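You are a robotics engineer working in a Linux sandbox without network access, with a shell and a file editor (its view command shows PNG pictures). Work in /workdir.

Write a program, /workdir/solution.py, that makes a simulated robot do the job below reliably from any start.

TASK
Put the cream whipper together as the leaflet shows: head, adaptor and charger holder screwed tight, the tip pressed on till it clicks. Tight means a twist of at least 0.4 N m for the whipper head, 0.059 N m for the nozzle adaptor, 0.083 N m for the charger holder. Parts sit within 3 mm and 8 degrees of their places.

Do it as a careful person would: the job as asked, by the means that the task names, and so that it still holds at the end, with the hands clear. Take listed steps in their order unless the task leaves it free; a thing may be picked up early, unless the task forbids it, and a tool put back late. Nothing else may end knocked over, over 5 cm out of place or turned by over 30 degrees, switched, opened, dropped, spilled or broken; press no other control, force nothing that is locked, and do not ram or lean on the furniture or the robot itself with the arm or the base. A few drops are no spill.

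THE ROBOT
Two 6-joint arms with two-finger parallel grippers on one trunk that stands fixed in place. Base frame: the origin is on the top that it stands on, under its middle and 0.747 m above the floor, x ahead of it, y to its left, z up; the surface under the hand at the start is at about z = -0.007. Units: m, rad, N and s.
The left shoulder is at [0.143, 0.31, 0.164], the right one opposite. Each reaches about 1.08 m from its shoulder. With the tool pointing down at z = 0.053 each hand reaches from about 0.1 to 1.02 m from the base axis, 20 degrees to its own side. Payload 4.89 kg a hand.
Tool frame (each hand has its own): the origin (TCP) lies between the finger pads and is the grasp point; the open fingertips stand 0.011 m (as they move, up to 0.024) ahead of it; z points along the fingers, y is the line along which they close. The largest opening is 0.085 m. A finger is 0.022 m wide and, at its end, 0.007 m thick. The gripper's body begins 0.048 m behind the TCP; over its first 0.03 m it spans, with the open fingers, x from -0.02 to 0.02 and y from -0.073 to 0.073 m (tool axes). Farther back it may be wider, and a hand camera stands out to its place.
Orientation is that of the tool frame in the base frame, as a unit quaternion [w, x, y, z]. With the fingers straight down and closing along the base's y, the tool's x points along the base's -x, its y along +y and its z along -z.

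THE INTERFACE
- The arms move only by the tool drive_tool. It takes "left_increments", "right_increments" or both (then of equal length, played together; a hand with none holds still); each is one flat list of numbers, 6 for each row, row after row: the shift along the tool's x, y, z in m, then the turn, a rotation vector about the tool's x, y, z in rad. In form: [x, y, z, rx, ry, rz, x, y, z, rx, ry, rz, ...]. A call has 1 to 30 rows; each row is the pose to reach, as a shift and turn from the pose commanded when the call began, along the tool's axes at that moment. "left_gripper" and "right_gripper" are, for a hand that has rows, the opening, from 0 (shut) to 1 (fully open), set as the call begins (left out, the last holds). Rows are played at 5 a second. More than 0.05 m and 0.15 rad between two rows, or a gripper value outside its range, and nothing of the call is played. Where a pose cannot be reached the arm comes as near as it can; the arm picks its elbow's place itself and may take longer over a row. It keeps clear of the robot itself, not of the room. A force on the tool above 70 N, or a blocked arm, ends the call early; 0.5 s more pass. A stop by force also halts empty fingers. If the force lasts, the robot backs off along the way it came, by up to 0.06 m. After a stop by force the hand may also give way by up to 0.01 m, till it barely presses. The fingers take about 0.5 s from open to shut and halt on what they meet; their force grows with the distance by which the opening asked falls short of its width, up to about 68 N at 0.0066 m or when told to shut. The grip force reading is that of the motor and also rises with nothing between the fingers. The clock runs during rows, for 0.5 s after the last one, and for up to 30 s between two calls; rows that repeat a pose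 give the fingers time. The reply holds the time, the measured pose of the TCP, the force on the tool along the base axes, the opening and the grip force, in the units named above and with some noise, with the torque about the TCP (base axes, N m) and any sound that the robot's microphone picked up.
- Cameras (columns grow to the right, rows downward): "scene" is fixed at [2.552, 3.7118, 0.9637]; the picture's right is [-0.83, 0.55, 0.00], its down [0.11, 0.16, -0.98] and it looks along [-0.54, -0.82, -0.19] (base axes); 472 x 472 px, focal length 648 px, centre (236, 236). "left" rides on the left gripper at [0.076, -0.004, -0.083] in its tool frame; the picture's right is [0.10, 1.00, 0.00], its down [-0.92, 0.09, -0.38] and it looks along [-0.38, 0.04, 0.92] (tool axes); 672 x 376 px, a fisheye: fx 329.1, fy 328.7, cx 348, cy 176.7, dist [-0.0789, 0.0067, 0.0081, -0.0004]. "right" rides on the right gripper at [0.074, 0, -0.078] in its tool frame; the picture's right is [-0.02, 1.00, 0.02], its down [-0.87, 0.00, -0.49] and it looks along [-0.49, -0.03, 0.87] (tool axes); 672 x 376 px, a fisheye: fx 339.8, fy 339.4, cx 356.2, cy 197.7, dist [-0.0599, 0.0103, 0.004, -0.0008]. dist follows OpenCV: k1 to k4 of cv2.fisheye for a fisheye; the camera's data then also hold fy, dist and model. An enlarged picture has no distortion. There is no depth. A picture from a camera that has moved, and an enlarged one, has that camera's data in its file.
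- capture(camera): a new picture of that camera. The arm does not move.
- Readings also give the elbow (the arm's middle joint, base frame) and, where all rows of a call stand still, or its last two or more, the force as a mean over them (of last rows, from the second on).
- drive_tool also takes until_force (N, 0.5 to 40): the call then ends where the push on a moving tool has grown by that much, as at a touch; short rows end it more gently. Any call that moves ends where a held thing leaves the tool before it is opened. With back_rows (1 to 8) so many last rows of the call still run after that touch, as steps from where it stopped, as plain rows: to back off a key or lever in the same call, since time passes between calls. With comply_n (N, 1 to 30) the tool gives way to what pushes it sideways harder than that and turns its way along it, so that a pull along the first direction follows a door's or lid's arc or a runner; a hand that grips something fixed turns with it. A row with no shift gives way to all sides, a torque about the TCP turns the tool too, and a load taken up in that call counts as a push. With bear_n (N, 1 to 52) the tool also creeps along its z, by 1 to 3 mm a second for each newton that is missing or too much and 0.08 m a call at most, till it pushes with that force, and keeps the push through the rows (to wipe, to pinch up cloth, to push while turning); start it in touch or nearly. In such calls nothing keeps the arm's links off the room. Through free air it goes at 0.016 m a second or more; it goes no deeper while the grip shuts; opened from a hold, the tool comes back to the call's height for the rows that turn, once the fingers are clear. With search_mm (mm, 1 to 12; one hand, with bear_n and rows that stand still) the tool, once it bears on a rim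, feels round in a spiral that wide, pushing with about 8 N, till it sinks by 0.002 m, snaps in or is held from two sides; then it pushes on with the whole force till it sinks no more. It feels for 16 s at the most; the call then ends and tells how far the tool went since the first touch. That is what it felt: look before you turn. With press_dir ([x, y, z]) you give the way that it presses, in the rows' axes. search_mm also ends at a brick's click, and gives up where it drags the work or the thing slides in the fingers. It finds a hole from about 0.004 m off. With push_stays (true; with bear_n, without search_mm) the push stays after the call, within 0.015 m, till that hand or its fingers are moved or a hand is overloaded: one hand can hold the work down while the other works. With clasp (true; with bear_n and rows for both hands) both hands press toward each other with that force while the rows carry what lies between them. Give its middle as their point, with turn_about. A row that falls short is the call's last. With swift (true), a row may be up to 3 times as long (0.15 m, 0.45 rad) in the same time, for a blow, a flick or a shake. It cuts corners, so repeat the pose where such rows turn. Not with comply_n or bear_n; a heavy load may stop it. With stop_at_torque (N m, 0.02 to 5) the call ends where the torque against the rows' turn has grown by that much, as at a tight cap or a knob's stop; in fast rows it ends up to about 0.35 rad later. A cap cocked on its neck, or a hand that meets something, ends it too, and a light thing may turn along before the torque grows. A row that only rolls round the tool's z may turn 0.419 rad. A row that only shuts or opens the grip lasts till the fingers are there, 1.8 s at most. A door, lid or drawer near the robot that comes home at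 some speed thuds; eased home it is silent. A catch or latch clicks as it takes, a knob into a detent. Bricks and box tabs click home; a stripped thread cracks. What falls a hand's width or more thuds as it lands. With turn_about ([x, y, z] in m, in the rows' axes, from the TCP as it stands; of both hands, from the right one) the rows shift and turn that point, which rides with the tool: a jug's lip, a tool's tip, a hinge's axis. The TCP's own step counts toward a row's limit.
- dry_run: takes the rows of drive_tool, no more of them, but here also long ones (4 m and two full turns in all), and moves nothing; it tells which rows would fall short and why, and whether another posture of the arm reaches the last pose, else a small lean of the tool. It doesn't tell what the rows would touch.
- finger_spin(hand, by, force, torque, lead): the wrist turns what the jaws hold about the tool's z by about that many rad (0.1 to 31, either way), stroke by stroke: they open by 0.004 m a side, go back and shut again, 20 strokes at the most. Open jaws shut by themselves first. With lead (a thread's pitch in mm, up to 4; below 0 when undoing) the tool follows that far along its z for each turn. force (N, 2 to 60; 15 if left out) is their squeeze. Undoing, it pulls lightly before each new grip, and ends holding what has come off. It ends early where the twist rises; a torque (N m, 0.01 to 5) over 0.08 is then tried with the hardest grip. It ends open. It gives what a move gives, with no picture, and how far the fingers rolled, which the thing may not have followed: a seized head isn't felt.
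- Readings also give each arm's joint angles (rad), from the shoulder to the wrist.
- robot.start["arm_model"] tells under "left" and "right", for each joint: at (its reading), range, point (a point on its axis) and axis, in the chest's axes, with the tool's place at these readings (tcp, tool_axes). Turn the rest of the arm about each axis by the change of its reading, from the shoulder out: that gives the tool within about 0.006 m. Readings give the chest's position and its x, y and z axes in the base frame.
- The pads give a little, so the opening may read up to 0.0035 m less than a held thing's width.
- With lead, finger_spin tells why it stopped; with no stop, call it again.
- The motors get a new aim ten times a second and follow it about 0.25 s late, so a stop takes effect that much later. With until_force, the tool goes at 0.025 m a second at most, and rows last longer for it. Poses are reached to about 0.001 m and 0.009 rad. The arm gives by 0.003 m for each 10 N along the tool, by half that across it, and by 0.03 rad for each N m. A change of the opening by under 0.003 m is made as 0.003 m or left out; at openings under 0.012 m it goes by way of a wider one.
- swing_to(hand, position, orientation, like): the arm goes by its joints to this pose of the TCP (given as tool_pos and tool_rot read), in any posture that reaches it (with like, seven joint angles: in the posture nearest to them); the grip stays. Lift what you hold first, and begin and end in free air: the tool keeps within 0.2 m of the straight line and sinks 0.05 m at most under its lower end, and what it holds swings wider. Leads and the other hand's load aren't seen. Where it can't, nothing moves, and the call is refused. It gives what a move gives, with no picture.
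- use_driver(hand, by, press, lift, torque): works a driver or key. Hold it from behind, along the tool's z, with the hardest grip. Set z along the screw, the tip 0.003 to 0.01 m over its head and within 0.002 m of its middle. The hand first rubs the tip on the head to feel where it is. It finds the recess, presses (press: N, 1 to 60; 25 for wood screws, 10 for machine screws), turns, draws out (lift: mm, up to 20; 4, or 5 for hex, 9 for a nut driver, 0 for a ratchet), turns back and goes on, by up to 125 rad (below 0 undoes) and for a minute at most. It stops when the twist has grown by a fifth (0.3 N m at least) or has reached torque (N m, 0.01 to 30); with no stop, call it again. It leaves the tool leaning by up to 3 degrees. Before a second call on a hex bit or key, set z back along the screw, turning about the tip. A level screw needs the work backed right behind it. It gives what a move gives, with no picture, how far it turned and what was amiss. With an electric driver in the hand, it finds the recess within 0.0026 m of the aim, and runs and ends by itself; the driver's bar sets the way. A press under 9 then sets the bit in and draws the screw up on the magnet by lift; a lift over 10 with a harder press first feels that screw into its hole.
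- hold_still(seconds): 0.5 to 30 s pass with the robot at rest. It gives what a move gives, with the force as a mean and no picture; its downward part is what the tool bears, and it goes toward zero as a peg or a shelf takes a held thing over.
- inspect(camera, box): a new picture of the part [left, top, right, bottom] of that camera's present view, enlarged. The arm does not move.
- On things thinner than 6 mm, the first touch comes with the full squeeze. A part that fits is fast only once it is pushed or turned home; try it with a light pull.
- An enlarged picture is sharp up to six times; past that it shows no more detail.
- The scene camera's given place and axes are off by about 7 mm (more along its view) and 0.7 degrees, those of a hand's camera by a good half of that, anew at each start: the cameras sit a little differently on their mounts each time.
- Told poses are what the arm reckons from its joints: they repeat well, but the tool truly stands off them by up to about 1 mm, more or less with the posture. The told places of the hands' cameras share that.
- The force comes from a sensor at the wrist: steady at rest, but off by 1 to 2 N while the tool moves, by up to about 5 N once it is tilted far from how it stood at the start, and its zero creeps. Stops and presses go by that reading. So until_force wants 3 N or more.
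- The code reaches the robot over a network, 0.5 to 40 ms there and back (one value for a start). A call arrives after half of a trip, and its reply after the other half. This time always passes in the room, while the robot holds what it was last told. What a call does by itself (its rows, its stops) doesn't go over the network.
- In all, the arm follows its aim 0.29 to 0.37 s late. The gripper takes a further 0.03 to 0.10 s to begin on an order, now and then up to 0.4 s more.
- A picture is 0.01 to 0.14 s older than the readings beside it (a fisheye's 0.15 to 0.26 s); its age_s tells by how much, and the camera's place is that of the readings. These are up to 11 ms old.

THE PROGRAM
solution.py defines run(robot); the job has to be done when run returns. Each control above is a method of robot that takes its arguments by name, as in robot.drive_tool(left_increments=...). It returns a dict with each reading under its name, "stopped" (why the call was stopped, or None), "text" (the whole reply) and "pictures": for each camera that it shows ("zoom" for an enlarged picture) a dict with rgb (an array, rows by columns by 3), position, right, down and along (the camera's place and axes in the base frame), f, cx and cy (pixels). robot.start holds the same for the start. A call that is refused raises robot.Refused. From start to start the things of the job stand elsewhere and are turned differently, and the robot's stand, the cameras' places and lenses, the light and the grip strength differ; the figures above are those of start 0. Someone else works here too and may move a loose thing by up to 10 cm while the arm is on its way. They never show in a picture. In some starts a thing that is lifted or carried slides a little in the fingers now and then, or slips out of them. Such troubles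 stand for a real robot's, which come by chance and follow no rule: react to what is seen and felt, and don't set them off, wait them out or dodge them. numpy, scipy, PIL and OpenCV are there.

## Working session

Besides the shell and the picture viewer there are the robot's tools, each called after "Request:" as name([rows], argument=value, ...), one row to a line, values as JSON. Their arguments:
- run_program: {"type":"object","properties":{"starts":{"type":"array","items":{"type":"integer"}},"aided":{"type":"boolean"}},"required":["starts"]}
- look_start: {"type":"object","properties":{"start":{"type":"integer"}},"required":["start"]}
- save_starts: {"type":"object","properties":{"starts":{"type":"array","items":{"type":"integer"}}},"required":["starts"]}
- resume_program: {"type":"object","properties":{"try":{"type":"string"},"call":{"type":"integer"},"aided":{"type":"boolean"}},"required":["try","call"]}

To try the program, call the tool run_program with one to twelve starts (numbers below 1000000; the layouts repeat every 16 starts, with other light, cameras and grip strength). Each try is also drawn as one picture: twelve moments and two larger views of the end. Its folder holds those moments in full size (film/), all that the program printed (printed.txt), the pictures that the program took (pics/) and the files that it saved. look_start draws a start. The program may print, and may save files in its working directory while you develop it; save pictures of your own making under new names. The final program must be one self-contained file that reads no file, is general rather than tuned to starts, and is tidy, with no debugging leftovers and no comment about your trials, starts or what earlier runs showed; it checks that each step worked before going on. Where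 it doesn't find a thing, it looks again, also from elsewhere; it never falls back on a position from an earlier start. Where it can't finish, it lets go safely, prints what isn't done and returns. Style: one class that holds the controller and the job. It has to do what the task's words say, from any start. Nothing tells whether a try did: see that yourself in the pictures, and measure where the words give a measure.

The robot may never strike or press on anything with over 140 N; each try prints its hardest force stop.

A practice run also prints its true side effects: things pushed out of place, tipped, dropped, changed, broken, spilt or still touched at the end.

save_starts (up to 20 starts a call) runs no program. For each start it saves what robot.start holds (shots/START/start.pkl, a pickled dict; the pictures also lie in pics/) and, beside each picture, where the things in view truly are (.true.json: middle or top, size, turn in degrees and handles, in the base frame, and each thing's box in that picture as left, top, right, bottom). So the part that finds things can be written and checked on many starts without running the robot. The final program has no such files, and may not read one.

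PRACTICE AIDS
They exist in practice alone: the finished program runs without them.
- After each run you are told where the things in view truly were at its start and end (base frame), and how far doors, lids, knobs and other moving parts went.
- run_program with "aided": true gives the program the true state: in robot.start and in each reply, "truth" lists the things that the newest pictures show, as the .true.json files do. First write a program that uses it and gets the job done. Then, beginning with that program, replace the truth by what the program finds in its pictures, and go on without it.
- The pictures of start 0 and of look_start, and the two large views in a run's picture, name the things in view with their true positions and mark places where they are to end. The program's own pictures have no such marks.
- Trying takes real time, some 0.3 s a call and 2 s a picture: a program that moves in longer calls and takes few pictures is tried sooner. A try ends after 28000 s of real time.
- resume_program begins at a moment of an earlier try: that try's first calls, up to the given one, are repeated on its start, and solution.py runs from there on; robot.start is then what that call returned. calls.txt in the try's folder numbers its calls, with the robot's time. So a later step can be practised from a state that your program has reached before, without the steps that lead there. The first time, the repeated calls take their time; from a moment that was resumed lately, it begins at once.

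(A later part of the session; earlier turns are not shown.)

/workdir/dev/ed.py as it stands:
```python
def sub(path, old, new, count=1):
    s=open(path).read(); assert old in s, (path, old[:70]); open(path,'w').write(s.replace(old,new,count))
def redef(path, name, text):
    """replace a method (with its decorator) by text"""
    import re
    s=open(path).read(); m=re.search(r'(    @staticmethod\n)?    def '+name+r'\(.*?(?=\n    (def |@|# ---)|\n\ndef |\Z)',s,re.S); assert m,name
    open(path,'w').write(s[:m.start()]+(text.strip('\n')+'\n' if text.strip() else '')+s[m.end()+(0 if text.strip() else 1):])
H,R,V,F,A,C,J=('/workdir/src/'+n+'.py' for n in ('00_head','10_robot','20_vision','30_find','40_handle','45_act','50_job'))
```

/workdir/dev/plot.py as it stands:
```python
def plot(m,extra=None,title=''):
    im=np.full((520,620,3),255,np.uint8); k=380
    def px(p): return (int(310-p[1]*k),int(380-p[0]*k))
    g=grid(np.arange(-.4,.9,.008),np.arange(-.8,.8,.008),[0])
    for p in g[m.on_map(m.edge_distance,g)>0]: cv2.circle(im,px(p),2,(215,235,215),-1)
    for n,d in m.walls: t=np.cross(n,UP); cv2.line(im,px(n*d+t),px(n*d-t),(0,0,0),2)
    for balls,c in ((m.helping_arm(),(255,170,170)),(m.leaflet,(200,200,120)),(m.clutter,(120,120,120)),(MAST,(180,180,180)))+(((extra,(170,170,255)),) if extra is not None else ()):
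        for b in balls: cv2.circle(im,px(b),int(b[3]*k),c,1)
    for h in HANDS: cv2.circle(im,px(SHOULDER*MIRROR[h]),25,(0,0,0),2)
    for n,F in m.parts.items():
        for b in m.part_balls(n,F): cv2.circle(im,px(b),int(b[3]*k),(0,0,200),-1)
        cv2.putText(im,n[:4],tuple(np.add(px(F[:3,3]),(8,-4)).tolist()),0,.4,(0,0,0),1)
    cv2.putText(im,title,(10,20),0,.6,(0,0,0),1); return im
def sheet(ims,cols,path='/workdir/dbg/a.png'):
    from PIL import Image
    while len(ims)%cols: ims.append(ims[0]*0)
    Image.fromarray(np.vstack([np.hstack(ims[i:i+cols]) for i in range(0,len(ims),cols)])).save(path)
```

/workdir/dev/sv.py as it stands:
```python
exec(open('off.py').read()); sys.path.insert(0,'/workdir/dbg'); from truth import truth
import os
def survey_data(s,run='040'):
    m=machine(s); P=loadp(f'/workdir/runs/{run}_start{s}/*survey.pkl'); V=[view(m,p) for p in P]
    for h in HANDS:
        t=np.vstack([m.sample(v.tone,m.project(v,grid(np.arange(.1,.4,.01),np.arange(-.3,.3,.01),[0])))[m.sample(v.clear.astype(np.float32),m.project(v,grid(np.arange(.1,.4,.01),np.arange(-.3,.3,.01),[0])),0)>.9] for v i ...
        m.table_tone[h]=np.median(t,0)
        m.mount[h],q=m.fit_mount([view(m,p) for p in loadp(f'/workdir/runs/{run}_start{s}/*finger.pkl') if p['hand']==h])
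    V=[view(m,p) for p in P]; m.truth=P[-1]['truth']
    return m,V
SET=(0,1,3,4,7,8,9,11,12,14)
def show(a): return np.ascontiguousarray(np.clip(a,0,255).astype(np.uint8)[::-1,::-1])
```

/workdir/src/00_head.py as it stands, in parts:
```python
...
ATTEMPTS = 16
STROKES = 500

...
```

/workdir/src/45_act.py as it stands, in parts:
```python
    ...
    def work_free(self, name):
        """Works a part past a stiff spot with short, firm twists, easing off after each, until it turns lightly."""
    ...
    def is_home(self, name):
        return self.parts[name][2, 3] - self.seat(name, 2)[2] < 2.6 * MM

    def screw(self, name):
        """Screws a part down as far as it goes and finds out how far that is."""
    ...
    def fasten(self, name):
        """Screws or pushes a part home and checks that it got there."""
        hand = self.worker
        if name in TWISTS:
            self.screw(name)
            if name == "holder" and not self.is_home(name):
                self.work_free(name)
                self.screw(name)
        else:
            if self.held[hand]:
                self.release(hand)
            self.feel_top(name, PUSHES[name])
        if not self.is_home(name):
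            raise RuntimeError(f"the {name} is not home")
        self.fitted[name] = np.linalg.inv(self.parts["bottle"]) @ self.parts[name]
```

```bash
cd /workdir/dev; python3 - <<'E'
exec(open('ed.py').read())
sub(H,'STROKES = 500','STROKES, BOUTS = 70, 5')
sub(C,'''            if name == "holder" and not self.is_home(name):
                self.work_free(name)
                self.screw(name)
''','''            for _ in range(BOUTS):
                if name == "holder" and not self.is_home(name):
                    self.work_free(name)
                    self.screw(name)
''')
E
cat fake.py worlds.py; cp /tmp/f.txt /tmp/f_old.txt; cat /tmp/f.txt | cut -c1-250; cat ../src/[0-5]*.py | awk 'length>120{print NR": "length": "$0}'
```

```text
"""kinematic stand-in for the robot: exercises planning and control flow only"""
exec(open('/workdir/dev/worlds.py').read())
import traceback
def mm(v): return '(' + ' '.join('%.0f' % (x * 1e3) for x in np.ravel(v)) + ')'
class Fake(WhipperAssembler):
    def __init__(s,w,seed=0,slip=0.0,force=None):
        super().__init__(SimpleNamespace(start=pickle.load(open('/workdir/shots/0/start.pkl','rb'))))
        s.__dict__.update(world(w)); s.true=dict(s.parts); s.rng=np.random.default_rng(seed); s.slip=slip; s.events=[]; s.calls=0; s.between={h:0 for h in HANDS}; s.force=dict(force or {}); s.worst=1
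        for h in HANDS: s.put(h,s.solve(h,pose(LOOKOUT*MIRROR[h],-UP,(-1,0,0)))[0])
    def put(s,h,q):
        F=s.skeleton(h,q)[0][0]; s.reading[h+'_joint angles']=np.insert(q,2,0); s.reading[h+'_tool_pos']=F[:3,3]; s.reading[h+'_tool_rot']=np.roll(Rotation.from_matrix(F[:3,:3]).as_quat(),1)
    def call(s,control,**k):
        global JOINT_LOW,JOINT_HIGH
        s.calls+=1
        if control=='drive_tool':
            h='left' if 'left_increments' in k else 'right'; T=s.tool(h); A=motion(k.get('turn_about',(0,0,0)))
            if h+'_gripper' in k:
                w=k[h+'_gripper']*OPEN; s.reading[h+'_grip_width']=max(w,s.between[h])
                if w>s.between[h]: s.between[h]=0
            keep=JOINT_LOW,JOINT_HIGH; JOINT_LOW=JOINT_LOW-[.2,.2,.1,.2,.3,.07]; JOINT_HIGH=JOINT_HIGH+[.2,.2,.05,.2,.3,.07]
            for row in np.reshape(k[h+'_increments'],(-1,6)):
                F=T@A@motion(row[:3],row[3:])@np.linalg.inv(A); Q=[q for f in (1,-1) for q in s.solve(h,F,f) if not np.isnan(q[0])]
                q=min(Q,key=lambda q:np.abs(q-s.joints(h)).max()) if Q else None
                if q is None or np.abs(q-s.joints(h)).max()>.7: s.events.append('UNREACH '+'<'.join(f.name for f in traceback.extract_stack()[::-1][2:6])); break
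                s.put(h,q)
            JOINT_LOW,JOINT_HIGH=keep
            if 'stop_at_torque' in k: s.turns=getattr(s,'turns',0)+1; return {'stopped':s.turns%8==0,'text':''}
        return {'stopped':None,'text':'stopped'}
    def grasp(s,h,n,carried=False):
        s.between[h]=s.span(n,s.tool(h))*(.45 if n=='gasket' else 1); super().grasp(h,n,carried)
        if carried: s.will=s.rng.random()<s.slip or n in s.force
    def release(s,h):
        n=s.held[h].name; super().release(h); s.true[n]=s.parts[n].copy()
        if traceback.extract_stack()[-2].name in('put_down','recover'):
            F=s.parts[n]; c=np.r_[s.middle(n,F)[:2],s.table]; z=F[2,2]
            up={'gasket':np.sign(z+1e-3),'head':1 if z>.7 else -1 if z<-.7 else 0}.get(n,np.round(z*.55))
            if up: s.true[n]=pose(c+UP*(up<0)*s.length('valve port' if n=='head' else n),UP*up,np.cross(F[:3,1],UP*up) if abs(F[2,1])<.7 else F[:3,0])
    def follow(s,h,route):
        g=s.held[h]
        if g and g.carried and s.will:
            s.will=False; route=route[:max(3,int(len(route)*s.rng.uniform(.1,.95)))]; super().follow(h,route); n=g.name
            s.drop(n,s.tool(h)[:3,3]); s.between[h]=0; s.reading[h+'_grip_width']=0; raise RuntimeError('slip')
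        super().follow(h,route)
    def drop(s,n,at):
        kinds={}
        for a in s.attitudes(n): kinds.setdefault(tuple(a[2,:3].round(2)),[]).append(a)
        if n=='gasket': kinds={k:v for k,v in kinds.items() if abs(k[2])>.99}
        elif n!='head': kinds={k:v for k,v in kinds.items() if abs(k[2])<.1}
        if n in s.force: kinds={k:v for k,v in kinds.items() if abs(k[2]-s.force[n])<.2}
        L=s.leaflet[:,:3].reshape(22,17,3); LF=pose(L[0,0],UP,L[0,-1]-L[0,0]); ext=seen_from(LF,L[-1,-1]); b=np.vstack([MAST,s.surroundings([n])])
        for _ in range(200):
            p=np.r_[at[:2],s.table]+heading(s.rng.uniform(0,7))*s.rng.uniform(.01,.18)
            A=list(kinds.values())[s.rng.integers(len(kinds))]; A=A[s.rng.integers(len(A))]
            def gap(p): a=s.part_balls(n,shifted(A,p)); return (np.linalg.norm(a[:,None,:3]-b[:,:3],axis=2)-a[:,3:]-b[:,3]).min()
            x,y,_=seen_from(LF,p)
            if x>-.01 and -.05<y/ext[1]<1.05:
                p=p-LF[:3,0]*x
                while gap(p)<-.004: p=p-LF[:3,0]*.002
                p=p-LF[:3,0]*s.rng.uniform(0,.06)
            if gap(p)>-.004 and s.on_map(s.edge_distance,p)>.01 and (s.floor(s.part_balls(n,shifted(A,p))[:,:3])==s.table).all() and all(p@w<d for w,d in s.walls): break
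        F=shifted(A,p); s.force.pop(n,0); s.true[n]=F; s.events.append('slip %s %s up=%s gap %.0f'%(n,mm(p[:2]),F[2,:3].round(1),gap(p)*1e3))
    def touch(s,h,d,speed=0):
        who=traceback.extract_stack()[-2].name
        if who=='set_on' and s.rng.random()<float(os.environ.get('MISS',0)): s.lower(h,s.foot_above(h,0)-.0025); return True
        s.lower(h,s.foot_above(h,1) if who=='set_on' else d-{'feel_top':.005,'put_down':.004,'settle':.005,'recover':0,'drag':.006}[who]); return True
    def twist(s,h): return 1.0*bool(s.held[h])
    def zoom(s,h,p,r): s.calls+=1; return SimpleNamespace(tool=s.tool(h))
    def look(s,h): s.calls+=1; return SimpleNamespace(tool=s.tool(h))
    def rule_out(s,v,b): pass
    def fit_part(s,v,n,F,*a,**k): return SimpleNamespace(frame=F.copy(),quality=1.0,all_round=1.0,scale=s.scale)
    def sightings(s,n,V):
        p=np.r_[s.middle(n,s.true[n])[:2],s.table]; return [p] if np.linalg.norm((V[0].tool[:3,3]-p)[:2])<.4 else []
    def recognise(s,n,V,p): return SimpleNamespace(frame=s.true[n].copy(),all_round=1.0*(np.linalg.norm((s.middle(n,s.true[n])-p)[:2])<.025),scale=s.scale)
    def relocate(s,n,spots=None):
        s.events.append('reloc '+n); super().relocate(n,spots); s.events[-1]+=' -> %s %.1f'%(mm(s.parts[n][:2,3]),s.parts[n][2,2])
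    def drag(s,n):
        h,T,sh=c=s.choose_drag(n) or (None,)*3; s.choose_drag=lambda n: h and c
        try: super().drag(n)
        finally: del s.choose_drag
        s.true[n]=shifted(s.true[n],sh*.7); s.events.insert(-1,'drag %s lean %.0f'%(mm(sh[:2]),np.degrees(np.arccos(-T[2,2]))))
    def choose_site(s):
        t=time.time(); r=super().choose_site(); s.events.append('site %s %s %.0fs'%(r and s.helper,r and mm(s.site[:2]),time.time()-t)); return r
    def report(s,e):
        if not isinstance(e,RuntimeError): raise e
        if str(e)!='slip': s.events.append('!! %s [%s]'%(e,'<'.join(f.name for f in traceback.extract_tb(e.__traceback__)[::-1][:-1])))
    def job(s):
        ok=all(s.persist(s.add,n) for n in PARTS[1:]); return s.persist(s.clear_away) and ok
def trial(w,seed=0,slip=0.0,force=None):
    m=Fake(w,seed,slip,force); t=time.time(); ok=m.job(); ev=[(k,len(list(g))) for k,g in itertools.groupby(m.events)]
    print(w,seed,'OK' if ok else 'FAILED',m.calls,'calls %.0fs'%(time.time()-t),'|',' | '.join(k+(' x%d'%n if n>1 else '') for k,n in ev),flush=True); return m
def brief(m): return ' | '.join(k+(' x%d'%n if n>1 else '') for k,n in [(k,len(list(g))) for k,g in itertools.groupby([e for e in m.events if not re.fullmatch('reloc \\w+|site .*',e)])]).replace('relocate<relocate<','').replace('<add]',']')
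def setup(w,n,seed,force=None):
    m=Fake(w,seed,0,force); f=f'/tmp/S{w}.pkl'
    if not os.path.exists(f): m.choose_site(); pickle.dump({k:getattr(m,k) for k in ('helper','worker','site','hold')},open(f,'wb'))
    m.__dict__.update(pickle.load(open(f,'rb'))); at=m.parts[n][:3,3]+(m.site-m.parts[n][:3,3])*m.rng.uniform()
    if n!='bottle':
        m.note('bottle',pose(m.site))
        for k in PARTS[1:PARTS.index(n)]:
            m.note(k,pose(m.seat(k,2),UP,heading(m.rng.uniform(0,7)))); m.fitted[k]=np.linalg.inv(m.parts['bottle'])@m.parts[k]
        m.put(m.worker,m.parking(m.worker)); m.put(m.helper,m.hold); m.grasp(m.helper,'bottle'); m.true=dict(m.parts)
    m.drop(n,at); m.parts[n]=m.true[n].copy(); return m
def case(w,n,seed,force=None):
    m=setup(w,n,seed,force); t=time.time(); ok=m.persist(m.add,n) if n!='bottle' else m.persist(m.arrange)
    print('OK' if ok else 'FAILED',w.replace('067_start',''),seed,'%.0fs'%(time.time()-t),brief(m),flush=True); return m
if __name__=='__main__' and len(sys.argv)>3 and sys.argv[3]=='cases':
    ATTEMPTS=5; names=sys.argv[4].split(',') if len(sys.argv)>4 else PARTS
    for i in range(int(sys.argv[2])+int(sys.argv[1]),10**6,2):
        r=np.random.default_rng(i); case(ALL[r.integers(len(ALL))],names[r.integers(len(names))],i)
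elif __name__=='__main__' and len(sys.argv)>1:
    part,seed,slip=int(sys.argv[1]),int(sys.argv[2]),float(sys.argv[3])
    for i,w in enumerate(ALL):
        if i%2==part: trial(w,seed+i,slip,eval(sys.argv[4]) if len(sys.argv)>4 else None)
"""worlds after the survey, cached in /tmp/W*.pkl"""
exec(open('/workdir/dev/sv.py').read()); exec(open('/workdir/dev/plot.py').read())
import re
KEYS=('parts','scale','table','walls','leaflet','clutter','edge_distance','mount')
def true_frame(t,n):
    c=np.array(t['centre'],float); a=np.radians(t['yaw'])
    if n=='head': return pose(np.r_[c[:2],t['foot_top_z'][0]]-heading(a+np.pi/2)*(t['size'][1]-t['size'][0])/2,UP,heading(a))
    if t['tilt']<30: return pose(np.r_[c[:2],t['foot_top_z'][0]])
    return pose(c-heading(a)*t['size'][2]/2,heading(a),UP)
def states(run): return sorted(int(re.findall(r'state(\d+)',f)[0]) for f in glob.glob(f'/workdir/runs/{run}/state*.pkl'))
def wide(run):
    m=restore(run,states(run)[0]); r=dict(m.reading)
    V=[view(m,p) for p in loadj(f'{run}/p*calibrate*.pkl') if 'dist' in p]; m.reading=r; return m,V
def world(s):
    f=f'/tmp/W{s}.pkl'
    if not os.path.exists(f):
        if str(s).isdigit():
            m,V=survey_data(int(s)); m.find_table(V); m.find_wall(V,m.find_leaflet(V)); m.rule_out(V,m.leaflet)
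            m.scale=m.truth['bottle']['size'][2]/.122; m.table=m.truth['bottle']['foot_top_z'][0]
            for n in PARTS: m.parts[n]=true_frame(m.truth[n],n)
        else:
            m,V=wide(s); t=m.table; m.table=-.005; m.find_table(V); m.find_wall(V,m.find_leaflet(V)); m.rule_out(V,m.leaflet); m.table=t
        for n in m.parts: m.rule_out(V,m.part_balls(n,m.parts[n]))
        m.find_clutter(V); pickle.dump({k:getattr(m,k) for k in KEYS},open(f,'wb'))
    return pickle.load(open(f,'rb'))
ALL=[str(s) for s in SET]+[os.path.basename(d) for d in sorted(glob.glob('/workdir/runs/067_start*'),key=lambda d:int(d.split('start')[1]))]
OK 103 3000 1s slip tip (436 -154) up=[1. 0. 0.] gap 53
OK 96 3002 1s slip piston (79 205) up=[1. 0. 0.] gap 48
OK 11 3004 1s slip charger (275 130) up=[1. 0. 0.] gap 30
OK 4 3006 4s slip piston (202 -15) up=[1. 0. 0.] gap 12 | reloc piston -> (491 -114) 0.0
OK 104 3008 4s slip charger (477 -121) up=[1. 0. 0.] gap 15 | reloc charger -> (412 147) 0.0
OK 110 3010 1s slip piston (370 -184) up=[1. 0. 0.] gap 7
OK 100 3012 5s slip piston (100 41) up=[1. 0. 0.] gap 38 | reloc piston -> (391 -70) -0.0
OK 9 3014 1s slip adaptor (291 -33) up=[1. 0. 0.] gap 31
OK 102 3016 1s slip charger (358 -28) up=[1. 0. 0.] gap 53
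OK 99 3018 1s slip tip (344 -126) up=[1. 0. 0.] gap 98
OK 100 3020 2s slip adaptor (347 -29) up=[1. 0. 0.] gap 75
OK 107 3022 1s slip tip (504 -203) up=[1. 0. 0.] gap 24
OK 3 3024 2s slip tip (287 -153) up=[1. 0. 0.] gap 171
OK 7 3026 1s slip adaptor (236 -125) up=[1. 0. 0.] gap 83
OK 4 3028 4s slip piston (328 109) up=[1. 0. 0.] gap 11 | drag (-52 30) lean 0 | reloc piston -> (295 119) 0.0
OK 99 3030 1s slip tip (373 -150) up=[1. 0. 0.] gap 90
OK 99 3032 1s slip adaptor (310 15) up=[1. 0. 0.] gap 47
OK 8 3034 1s slip piston (436 92) up=[1. 0. 0.] gap 78
OK 105 3036 4s slip tip (211 -213) up=[1. 0. 0.] gap 200 | reloc tip -> (434 -252) 0.0
OK 8 3038 1s slip charger (464 17) up=[1. 0. 0.] gap 23
OK 99 3040 4s slip tip (265 -253) up=[1. 0. 0.] gap 195 | reloc tip -> (330 -140) 0.0
OK 104 3042 4s slip piston (499 80) up=[1. 0. 0.] gap 17 | reloc piston -> (216 31) -0.0
OK 0 3044 4s slip charger (193 -102) up=[1. 0. 0.] gap 3 | reloc charger -> (345 175) 1.0
OK 11 3046 1s slip charger (172 -27) up=[1. 0. 0.] gap 21
OK 108 3048 1s slip piston (293 -173) up=[1. 0. 0.] gap 16
OK 96 3050 3s slip adaptor (275 164) up=[1. 0. 0.] gap 2 | reloc adaptor -> (431 175) -0.0
OK 102 3052 1s slip tip (143 -149) up=[1. 0. 0.] gap 133
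OK 12 3054 1s slip piston (330 -89) up=[1. 0. 0.] gap 63
OK 11 3056 1s slip piston (122 -253) up=[1. 0. 0.] gap 132
OK 11 3058 1s slip piston (220 -210) up=[1. 0. 0.] gap 40
OK 4 3060 4s slip charger (102 -56) up=[1. 0. 0.] gap 26 | reloc charger -> (420 -65) 0.0
OK 11 3062 1s slip charger (238 -7) up=[1. 0. 0.] gap 2
OK 4 3064 4s slip adaptor (167 58) up=[1. 0. 0.] gap 3 | reloc adaptor -> (434 -34) -0.0
OK 108 3066 1s slip piston (384 -121) up=[1. 0. 0.] gap 26
OK 108 3068 4s slip piston (195 -70) up=[1. 0. 0.] gap 27 | reloc piston -> (495 -206) 0.0
OK 9 3070 4s slip tip (272 -31) up=[1. 0. 0.] gap 42 | reloc tip -> (395 -223) -0.0
OK 102 3072 1s slip tip (187 -136) up=[1. 0. 0.] gap 153
OK 11 3074 1s slip adaptor (287 -49) up=[1. 0. 0.] gap 56
OK 7 3076 1s slip adaptor (226 -89) up=[1. 0. 0.] gap 71
OK 107 3078 1s slip adaptor (381 -84) up=[1. 0. 0.] gap 41
OK 108 3080 5s slip adaptor (240 -109) up=[1. 0. 0.] gap 52 | reloc adaptor -> (503 -203) -0.0
OK 102 3082 1s slip charger (436 55) up=[1. 0. 0.] gap 31
FAILED 99 3084 15s slip charger (385 146) up=[1. 0. 0.] gap 2 | !! no hand gets at the charger [drag<drag<bring] x5
OK 101 3086 4s slip charger (114 -4) up=[1. 0. 0.] gap 46 | reloc charger -> (310 -70) 1.0
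OK 102 3088 4s slip charger (263 153) up=[1. 0. 0.] gap 55 | reloc charger -> (240 -70) 1.0
OK 8 3090 1s slip piston (417 181) up=[1. 0. 0.] gap 43
OK 105 3092 1s slip adaptor (168 -274) up=[1. 0. 0.] gap 131
OK 100 3094 1s slip tip (410 130) up=[1. 0. 0.] gap 127
OK 107 3096 1s slip adaptor (365 -7) up=[1. 0. 0.] gap 17
OK 8 3098 1s slip tip (379 124) up=[1. 0. 0.] gap 68
OK 101 3100 5s slip charger (279 25) up=[1. 0. 0.] gap 22 | reloc charger -> (272 -105) 0.0
OK 107 3102 1s slip charger (198 -40) up=[1. 0. 0.] gap 9
OK 14 3104 1s slip tip (129 -60) up=[1. 0. 0.] gap 66
OK 108 3106 1s slip tip (331 -209) up=[1. 0. 0.] gap 26
OK 9 3108 1s slip adaptor (316 -64) up=[1. 0. 0.] gap 6
OK 3 3110 3s slip charger (307 0) up=[1. 0. 0.] gap 43 | reloc charger -> (380 -175) 1.0
OK 4 3112 1s slip tip (379 49) up=[1. 0. 0.] gap 127
OK 104 3114 1s slip piston (461 245) up=[1. 0. 0.] gap 32
OK 3 3116 1s slip piston (552 -288) up=[1. 0. 0.] gap 52
OK 9 3118 3s slip tip (242 -275) up=[1. 0. 0.] gap 174 | reloc tip -> (383 -191) 0.0
OK 110 3120 1s slip charger (218 -45) up=[1. 0. 0.] gap 40
OK 100 3122 1s slip piston (118 -57) up=[1. 0. 0.] gap 63
OK 96 3124 1s slip adaptor (361 73) up=[1. 0. 0.] gap 42
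OK 101 3126 4s slip adaptor (285 -19) up=[1. 0. 0.] gap 54 | reloc adaptor -> (466 -217) 0.0
OK 105 3128 1s slip adaptor (278 -87) up=[1. 0. 0.] gap 13
OK 12 3130 1s slip charger (65 -172) up=[1. 0. 0.] gap 38
OK 9 3132 1s slip tip (352 -56) up=[1. 0. 0.] gap -3
OK 105 3134 1s slip adaptor (403 -169) up=[1. 0. 0.] gap 25
OK 105 3136 1s slip charger (218 -128) up=[1. 0. 0.] gap 7
OK 8 3138 1s slip tip (282 75) up=[1. 0. 0.] gap 62 | UNREACH slide<withdraw<release<release x2
< truncated lines 209-225 >
OK 7 3174 1s slip charger (193 -65) up=[1. 0. 0.] gap 33
OK 8 3176 1s slip tip (292 66) up=[1. 0. 0.] gap 51
OK 1 3178 1s slip tip (253 -146) up=[1. 0. 0.] gap 42
OK 102 3180 6s slip charger (238 -40) up=[1. 0. 0.] gap 108 | reloc charger -> (364 -133) -0.0
OK 12 3182 1s slip piston (415 -192) up=[1. 0. 0.] gap 22
OK 110 3184 7s slip charger (358 81) up=[1. 0. 0.] gap 9 | drag (0 60) lean 57 | reloc charger -> (355 89) 0.0 | reloc charger -> (319 -477) 0.0
OK 103 3186 1s slip adaptor (212 -109) up=[1. 0. 0.] gap 77
OK 104 3188 1s slip charger (436 3) up=[1. 0. 0.] gap 11
OK 96 3190 3s slip adaptor (303 8) up=[1. 0. 0.] gap 19 | reloc adaptor -> (396 179) 0.0
OK 4 3192 1s slip piston (244 -17) up=[1. 0. 0.] gap 25
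OK 110 3194 1s slip adaptor (300 -143) up=[1. 0. 0.] gap 26
OK 12 3196 1s slip piston (368 -51) up=[1. 0. 0.] gap 8
OK 12 3198 1s slip tip (275 -187) up=[1. 0. 0.] gap 85
OK 102 3200 1s slip charger (266 -82) up=[1. 0. 0.] gap 122
OK 105 3202 4s slip tip (328 -112) up=[1. 0. 0.] gap 58 | reloc tip -> (380 -280) 1.0
FAILED 96 3204 16s slip piston (230 37) up=[1. 0. 0.] gap -0 | !! no hand gets at the piston [drag<drag<bring] x5
OK 103 3206 1s slip piston (322 -381) up=[1. 0. 0.] gap 98
OK 11 3208 1s slip adaptor (455 -153) up=[1. 0. 0.] gap 30
OK 3 3210 1s slip adaptor (334 1) up=[1. 0. 0.] gap 33
OK 104 3212 3s slip charger (284 -36) up=[1. 0. 0.] gap -1 | reloc charger -> (434 201) 0.0
OK 3 3214 1s slip adaptor (303 6) up=[1. 0. 0.] gap 54
OK 14 3216 1s slip piston (317 -200) up=[1. 0. 0.] gap 60
OK 9 3218 5s slip adaptor (204 -233) up=[1. 0. 0.] gap 75 | reloc adaptor -> (383 -226) -0.0
OK 105 3220 1s slip piston (311 -113) up=[1. 0. 0.] gap 22
OK 107 3222 1s slip charger (258 -28) up=[1. 0. 0.] gap 22
OK 96 3224 3s slip piston (5 257) up=[1. 0. 0.] gap 118 | reloc piston -> (560 325) 0.0
OK 98 3226 1s slip tip (294 23) up=[1. 0. 0.] gap 4
OK 12 3228 5s slip tip (202 -91) up=[1. 0. 0.] gap 23 | reloc tip -> (505 -210) -0.0
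OK 11 3230 1s slip tip (409 -152) up=[1. 0. 0.] gap 61
OK 96 3232 3s slip piston (158 295) up=[1. 0. 0.] gap 87 | reloc piston -> (484 374) 0.0
OK 9 3234 1s slip adaptor (71 -132) up=[1. 0. 0.] gap 83
OK 107 3236 3s slip piston (279 -306) up=[1. 0. 0.] gap -3 | drag (58 16) lean 40 | reloc piston -> (330 -293) 0.0
OK 96 3238 1s slip piston (-30 150) up=[1. 0. 0.] gap 35
OK 107 3240 1s slip piston (313 -258) up=[1. 0. 0.] gap 58
OK 110 3242 7s slip adaptor (298 -4) up=[1. 0. 0.] gap 3 | drag (-60 0) lean 40 | reloc adaptor -> (276 3) 0.0 | reloc adaptor -> (240 -210) 1.0
OK 4 3244 5s slip adaptor (206 89) up=[1. 0. 0.] gap 6 | reloc adaptor -> (453 54) 0.0
OK 100 3246 1s slip charger (253 -29) up=[1. 0. 0.] gap 26
OK 1 3248 1s slip tip (290 -62) up=[1. 0. 0.] gap 17
OK 103 3250 1s slip adaptor (371 -190) up=[1. 0. 0.] gap 14
OK 103 3252 1s slip piston (368 -146) up=[1. 0. 0.] gap 45
OK 108 3254 1s slip piston (441 -155) up=[1. 0. 0.] gap 53
OK 110 3256 1s slip piston (366 -189) up=[1. 0. 0.] gap 12
OK 11 3001 1s slip charger (216 -83) up=[1. 0. 0.] gap 32
OK 108 3003 1s slip piston (288 -176) up=[1. 0. 0.] gap 18
OK 99 3005 1s slip piston (609 -481) up=[1. 0. 0.] gap 60
OK 110 3007 1s slip tip (260 -64) up=[1. 0. 0.] gap 11
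OK 8 3009 4s slip charger (498 53) up=[1. 0. 0.] gap 10 | reloc charger -> (440 126) -0.0 | UNREACH slide<withdraw<release<release x2
OK 108 3011 3s slip charger (215 -100) up=[1. 0. 0.] gap 33 | reloc charger -> (534 -338) -0.0
OK 105 3013 1s slip piston (309 -68) up=[1. 0. 0.] gap 22
OK 98 3015 1s slip piston (380 123) up=[1. 0. 0.] gap 78
OK 8 3017 1s slip tip (355 152) up=[1. 0. 0.] gap 99
OK 107 3019 1s slip tip (389 -177) up=[1. 0. 0.] gap 90
OK 99 3021 1s slip piston (570 -249) up=[1. 0. 0.] gap 11
OK 11 3023 1s slip piston (361 -454) up=[1. 0. 0.] gap 83
OK 108 3025 6s slip charger (133 -64) up=[1. 0. 0.] gap 1 | drag (16 58) lean 57 | reloc charger -> (114 -30) 0.0 | reloc charger -> (590 -280) 1.0
OK 12 3027 1s slip piston (305 -78) up=[1. 0. 0.] gap 64
OK 12 3029 6s slip adaptor (190 41) up=[1. 0. 0.] gap 38 | reloc adaptor -> (590 -280) 1.0
FAILED 12 3031 12s slip piston (116 -140) up=[1. 0. 0.] gap -2 | !! no hand gets at the piston [drag<drag<bring] x5
OK 9 3033 4s slip adaptor (292 -111) up=[1. 0. 0.] gap 4 | reloc adaptor -> (358 -259) -0.0
OK 7 3035 0s slip piston (208 -256) up=[1. 0. 0.] gap 99
OK 107 3037 1s slip tip (407 -86) up=[1. 0. 0.] gap 32
OK 98 3039 1s slip tip (321 -129) up=[1. 0. 0.] gap 2
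OK 108 3041 2s slip tip (185 -304) up=[1. 0. 0.] gap 147 | reloc tip -> (310 -195) -0.0
OK 105 3043 1s slip tip (286 -119) up=[1. 0. 0.] gap 88
OK 12 3045 8s slip charger (90 -138) up=[1. 0. 0.] gap 1 | !! the right arm found no free way [go<take<bring] | reloc charger -> (505 -218) 0.0
OK 4 3047 4s slip tip (246 111) up=[1. 0. 0.] gap 47 | reloc tip -> (470 -105) 0.0
OK 110 3049 4s slip charger (317 236) up=[1. 0. 0.] gap 119 | reloc charger -> (205 -70) 1.0
OK 101 3051 1s slip piston (234 -326) up=[1. 0. 0.] gap 74
OK 99 3053 1s slip adaptor (320 -35) up=[1. 0. 0.] gap 46
OK 12 3055 2s slip tip (240 -246) up=[1. 0. 0.] gap 85
OK 7 3057 1s slip charger (357 -31) up=[1. 0. 0.] gap 30
OK 98 3059 1s slip adaptor (208 20) up=[1. 0. 0.] gap 48
OK 14 3061 3s slip piston (180 -371) up=[1. 0. 0.] gap 118 | reloc piston -> (240 -140) 1.0
OK 102 3063 1s slip adaptor (291 -69) up=[1. 0. 0.] gap 92
OK 14 3065 3s slip piston (276 -379) up=[1. 0. 0.] gap 67 | reloc piston -> (321 -214) 0.0
OK 8 3067 3s slip charger (306 -4) up=[1. 0. 0.] gap 4 | reloc charger -> (181 -22) -0.0
OK 102 3069 1s slip charger (297 -53) up=[1. 0. 0.] gap 72
OK 3 3071 1s slip adaptor (309 65) up=[1. 0. 0.] gap 33
OK 103 3073 1s slip adaptor (195 -235) up=[1. 0. 0.] gap 77
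OK 103 3075 1s slip tip (298 -256) up=[1. 0. 0.] gap 165
OK 98 3077 1s slip piston (462 -8) up=[1. 0. 0.] gap 36
OK 9 3079 1s slip adaptor (316 -56) up=[1. 0. 0.] gap 10
OK 107 3081 1s slip adaptor (411 -110) up=[1. 0. 0.] gap 39
OK 4 3083 3s slip piston (263 19) up=[1. 0. 0.] gap 25 | reloc piston -> (413 -46) 0.0
OK 103 3085 1s slip tip (447 -101) up=[1. 0. 0.] gap 17
OK 108 3087 3s slip adaptor (190 -130) up=[1. 0. 0.] gap 9 | reloc adaptor -> (345 -105) 1.0
OK 4 3089 1s slip adaptor (131 -137) up=[1. 0. 0.] gap 59
OK 4 3091 1s slip charger (237 91) up=[1. 0. 0.] gap 0
OK 12 3093 1s slip charger (195 -134) up=[1. 0. 0.] gap 0
OK 4 3095 1s slip tip (444 93) up=[1. 0. 0.] gap 98
OK 99 3097 4s slip charger (357 214) up=[1. 0. 0.] gap 26 | reloc charger -> (141 8) -0.0
OK 12 3099 1s slip adaptor (283 -202) up=[1. 0. 0.] gap 21
OK 11 3101 1s slip adaptor (436 -138) up=[1. 0. 0.] gap 42
OK 98 3103 1s slip piston (428 68) up=[1. 0. 0.] gap 64
OK 12 3105 3s slip adaptor (209 -113) up=[1. 0. 0.] gap 23 | reloc adaptor -> (504 -215) -0.0
OK 103 3107 1s slip tip (382 -241) up=[1. 0. 0.] gap 111
OK 96 3109 1s slip adaptor (369 84) up=[1. 0. 0.] gap 54
OK 102 3111 1s slip adaptor (290 -16) up=[1. 0. 0.] gap 47
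OK 4 3113 3s slip piston (247 -70) up=[1. 0. 0.] gap 3 | reloc piston -> (461 -104) -0.0
OK 11 3115 5s slip tip (415 -159) up=[1. 0. 0.] gap 60 | reloc tip -> (394 -245) 0.0
OK 99 3117 1s slip piston (528 -311) up=[1. 0. 0.] gap 47
OK 108 3119 4s slip piston (181 -17) up=[1. 0. 0.] gap 62 | reloc piston -> (495 -214) 0.0
OK 100 3121 1s slip tip (466 14) up=[1. 0. 0.] gap 87
OK 0 3123 1s slip adaptor (397 100) up=[1. 0. 0.] gap 45
OK 4 3125 1s slip piston (259 -21) up=[1. 0. 0.] gap 35
OK 11 3127 1s slip charger (129 -52) up=[1. 0. 0.] gap 46
OK 1 3129 8s slip adaptor (522 -89) up=[1. 0. 0.] gap -3 | drag (-30 52) lean 40 | reloc adaptor -> (491 -35) 0.0 | reloc adaptor -> (306 55) 0.0
OK 105 3131 1s slip adaptor (185 -247) up=[1. 0. 0.] gap 111
OK 105 3133 1s slip piston (381 -226) up=[1. 0. 0.] gap 69
OK 103 3135 1s slip adaptor (448 -119) up=[1. 0. 0.] gap 29
OK 96 3137 4s slip tip (68 56) up=[1. 0. 0.] gap 8 | reloc tip -> (345 105) 1.0
OK 105 3139 1s slip adaptor (290 -22) up=[1. 0. 0.] gap 18
OK 100 3141 1s slip piston (229 -44) up=[1. 0. 0.] gap 40
OK 11 3143 1s slip piston (261 -401) up=[1. 0. 0.] gap 71
OK 103 3145 1s slip tip (288 -106) up=[1. 0. 0.] gap 118
OK 101 3147 1s slip piston (326 -479) up=[1. 0. 0.] gap 77
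OK 98 3149 2s slip adaptor (208 -118) up=[1. 0. 0.] gap 30
OK 96 3151 2s slip adaptor (455 130) up=[1. 0. 0.] gap 44
OK 108 3153 1s slip piston (260 -277) up=[1. 0. 0.] gap 46
OK 3 3155 1s slip adaptor (279 -13) up=[1. 0. 0.] gap 35
OK 12 3157 1s slip charger (31 -142) up=[1. 0. 0.] gap 45
OK 99 3159 3s slip tip (299 15) up=[1. 0. 0.] gap 46 | reloc tip -> (295 -35) 0.0
OK 103 3161 1s slip piston (426 -341) up=[1. 0. 0.] gap 20
OK 7 3163 1s slip piston (374 -217) up=[1. 0. 0.] gap 15
OK 98 3165 4s slip charger (404 -254) up=[1. 0. 0.] gap 1 | reloc charger -> (415 35) 1.0
OK 98 3167 1s slip adaptor (262 -147) up=[1. 0. 0.] gap 55
OK 14 3169 1s slip adaptor (284 -88) up=[1. 0. 0.] gap 6
OK 105 3171 7s slip charger (277 115) up=[1. 0. 0.] gap 6 | drag (-30 52) lean 20 | reloc charger -> (259 182) 0.0 | reloc charger -> (385 -215) -0.0
OK 8 3173 1s slip piston (352 85) up=[1. 0. 0.] gap 37
OK 0 3175 1s slip adaptor (267 70) up=[1. 0. 0.] gap 77
OK 107 3177 1s slip adaptor (283 -256) up=[1. 0. 0.] gap 37
OK 102 3179 1s slip piston (344 -181) up=[1. 0. 0.] gap 26
OK 102 3181 1s slip charger (418 -28) up=[1. 0. 0.] gap 21
OK 107 3183 1s slip tip (388 -75) up=[1. 0. 0.] gap 39
OK 8 3185 6s slip adaptor (374 -103) up=[1. 0. 0.] gap 24 | reloc adaptor -> (419 85) 0.0
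OK 105 3187 1s slip adaptor (111 -171) up=[1. 0. 0.] gap 128
OK 100 3189 3s slip charger (263 52) up=[1. 0. 0.] gap 6 | reloc charger -> (479 -150) 0.0
OK 107 3191 7s slip piston (234 -305) up=[1. 0. 0.] gap 4 | !! the left arm found no free way [go<take<bring] | reloc piston -> (424 -182) -0.0
OK 3 3193 1s slip piston (667 -375) up=[1. 0. 0.] gap 51
OK 0 3195 4s slip tip (69 48) up=[1. 0. 0.] gap 7 | reloc tip -> (450 210) 1.0
OK 99 3197 3s slip adaptor (273 45) up=[1. 0. 0.] gap 64 | reloc adaptor -> (503 -251) 0.0
OK 100 3199 1s slip charger (375 32) up=[1. 0. 0.] gap 76
OK 110 3201 1s slip piston (326 -263) up=[1. 0. 0.] gap 18
OK 107 3203 1s slip adaptor (351 -17) up=[1. 0. 0.] gap 24
OK 14 3205 7s slip tip (109 -84) up=[1. 0. 0.] gap 55 | reloc tip -> (226 -183) -0.0
OK 12 3207 1s slip piston (211 -304) up=[1. 0. 0.] gap 33
OK 99 3209 1s slip tip (385 -149) up=[1. 0. 0.] gap 80
OK 11 3211 1s slip adaptor (362 -80) up=[1. 0. 0.] gap 38
OK 110 3213 6s slip adaptor (204 37) up=[1. 0. 0.] gap 25 | reloc adaptor -> (326 -224) -0.0
OK 101 3215 1s slip tip (312 -66) up=[1. 0. 0.] gap 77
OK 0 3217 1s slip tip (47 140) up=[1. 0. 0.] gap 43
OK 7 3219 1s slip charger (249 -56) up=[1. 0. 0.] gap 49
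OK 102 3221 1s slip tip (291 -125) up=[1. 0. 0.] gap 158
OK 96 3223 1s slip charger (254 110) up=[1. 0. 0.] gap 40
OK 98 3225 3s slip charger (390 -168) up=[1. 0. 0.] gap 5 | reloc charger -> (360 82) -0.0
OK 14 3227 3s slip tip (126 -35) up=[1. 0. 0.] gap 62 | reloc tip -> (205 -175) 1.0
OK 103 3229 4s slip adaptor (258 -324) up=[1. 0. 0.] gap 93 | reloc adaptor -> (440 -158) -0.0
OK 96 3231 4s slip piston (187 39) up=[1. 0. 0.] gap 25 | reloc piston -> (493 168) 0.0
OK 104 3233 1s slip tip (222 102) up=[1. 0. 0.] gap 139
OK 102 3235 1s slip tip (264 -271) up=[1. 0. 0.] gap 226
OK 99 3237 1s slip adaptor (322 -30) up=[1. 0. 0.] gap 49
OK 98 3239 1s slip charger (430 -178) up=[1. 0. 0.] gap -4
OK 96 3241 1s slip tip (69 153) up=[1. 0. 0.] gap 28
OK 110 3243 4s slip piston (307 -243) up=[1. 0. 0.] gap 46 | reloc piston -> (287 -140) -0.0
OK 7 3245 1s slip adaptor (251 -181) up=[1. 0. 0.] gap 43
OK 12 3247 4s slip adaptor (170 -81) up=[1. 0. 0.] gap -2 | reloc adaptor -> (443 -157) 0.0
OK 12 3249 1s slip adaptor (245 -122) up=[1. 0. 0.] gap 47
OK 108 3251 3s slip adaptor (219 -117) up=[1. 0. 0.] gap 36 | reloc adaptor -> (501 -198) 0.0
OK 99 3253 1s slip tip (279 -249) up=[1. 0. 0.] gap 185
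OK 0 3255 1s slip tip (275 102) up=[1. 0. 0.] gap 79
OK 100 3257 1s slip piston (108 -125) up=[1. 0. 0.] gap 94
OK 103 3259 1s slip tip (323 -200) up=[1. 0. 0.] gap 167
OK 108 3261 1s slip piston (283 -209) up=[1. 0. 0.] gap 19
OK 101 3263 4s slip piston (235 -208) up=[1. 0. 0.] gap 43 | reloc piston -> (321 -105) -0.0
OK 110 3265 1s slip charger (289 -125) up=[1. 0. 0.] gap 13
OK 110 3267 1s slip adaptor (249 -125) up=[1. 0. 0.] gap 50
OK 4 3269 1s slip charger (294 147) up=[1. 0. 0.] gap 19
OK 105 3271 9s slip tip (154 34) up=[1. 0. 0.] gap -2 | drag (-30 52) lean 20 | reloc tip -> (152 70) 0.0 | reloc tip -> (240 -105) 1.0
OK 100 3273 2s slip adaptor (263 -176) up=[1. 0. 0.] gap 168
423: 122:         on_plate = (np.abs(points[..., 0] - SHOULDER[0]) < 0.093) & (np.abs(np.abs(points[..., 1]) + SHOULDER[1]) < 0.093)
549: 122:             if not self.trackable(line) or self.clearance(hand, line[::5], balls, load=load).min() < min(room[0], 0) - MM:
824: 121:                 normals *= np.sign(np.sum((self.project(view, points + 0.01 * outwards) - pixels) * normals, 1))[:, None]
843: 122:         sized, quality, all_round = self.fit(views, lambda view, at: self.outline(solids, view, at), sized, pivot, spread)
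1012: 121:             scores.append(weight * (ndimage.gaussian_filter(share, blur) - ndimage.gaussian_filter(share, 3 * blur + 4)))
1097: 124:                 points, tangents, _, _ = self.outline(self.solids(name), view, frame @ np.diag([MM * self.scale] * 3 + [1]))
1213: 122:         fit = max((self.fit_part(views, name, start, pose(top), spread) for start in starts), key=lambda fit: fit.quality)
1368: 123:                 merit[index] += 0.15 * (self.room_to_turn(self.worker, spots[index] + UP * 0.06, 0.1, balls, 0.05) > 0.003)
1417: 123:             options = [(score - cost, pick, turn) for score, _, pick in grips for cost, turn in self.ways_down(name, pick)]
1429: 123:         others = np.vstack([others, MAST] + [beads(*np.outer([0, 1], UP * 0.1) + SHOULDER * MIRROR[hand] * [1, 1, 0], 0.12)
1435: 121:         shift = shifts[np.argmax(merit + np.minimum(self.on_map(self.edge_distance, own[0, :3] + 2 * shifts), 0.05) * 4)]
1439: 124:         tools = pose(crest[:3] + UP * crest[3] - 0.05 * shift, heading(bearing) * np.tan(lean)[:, None] - UP, heading(roll))
1473: 135:                  - np.abs(from_shoulder(OTHER[hand], sites[index]) - 0.55) - 3 * np.maximum(from_shoulder(hand, sites[index]) - 0.7, 0)
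1502: 121:             out_of_reach[hand] = sum(not self.free_grips(OTHER[hand], name, self.surroundings([name])) for name in names)
1786: 121:             if self.turn(hand, self.seat(name, 1), angle, 0.39 * MM * self.scale * angle, stop_at_torque=0.3)["stopped"]:
1880: 122:             self.note("bottle", shifted(self.parts["bottle"], (self.parts[name][:3, 3] - self.seat(name, 2)) * [1, 1, 0]))
1919: 126:         close, wide = (self.sample(view.tone, self.project(view, patch)) for view in (self.zoom(hand, below, 0.1), views[-1]))
1955: 123:         self.clutter = np.vstack([self.part_balls("bottle", pose(point)) for point in self.sightings("bottle", views)[:2]])
```

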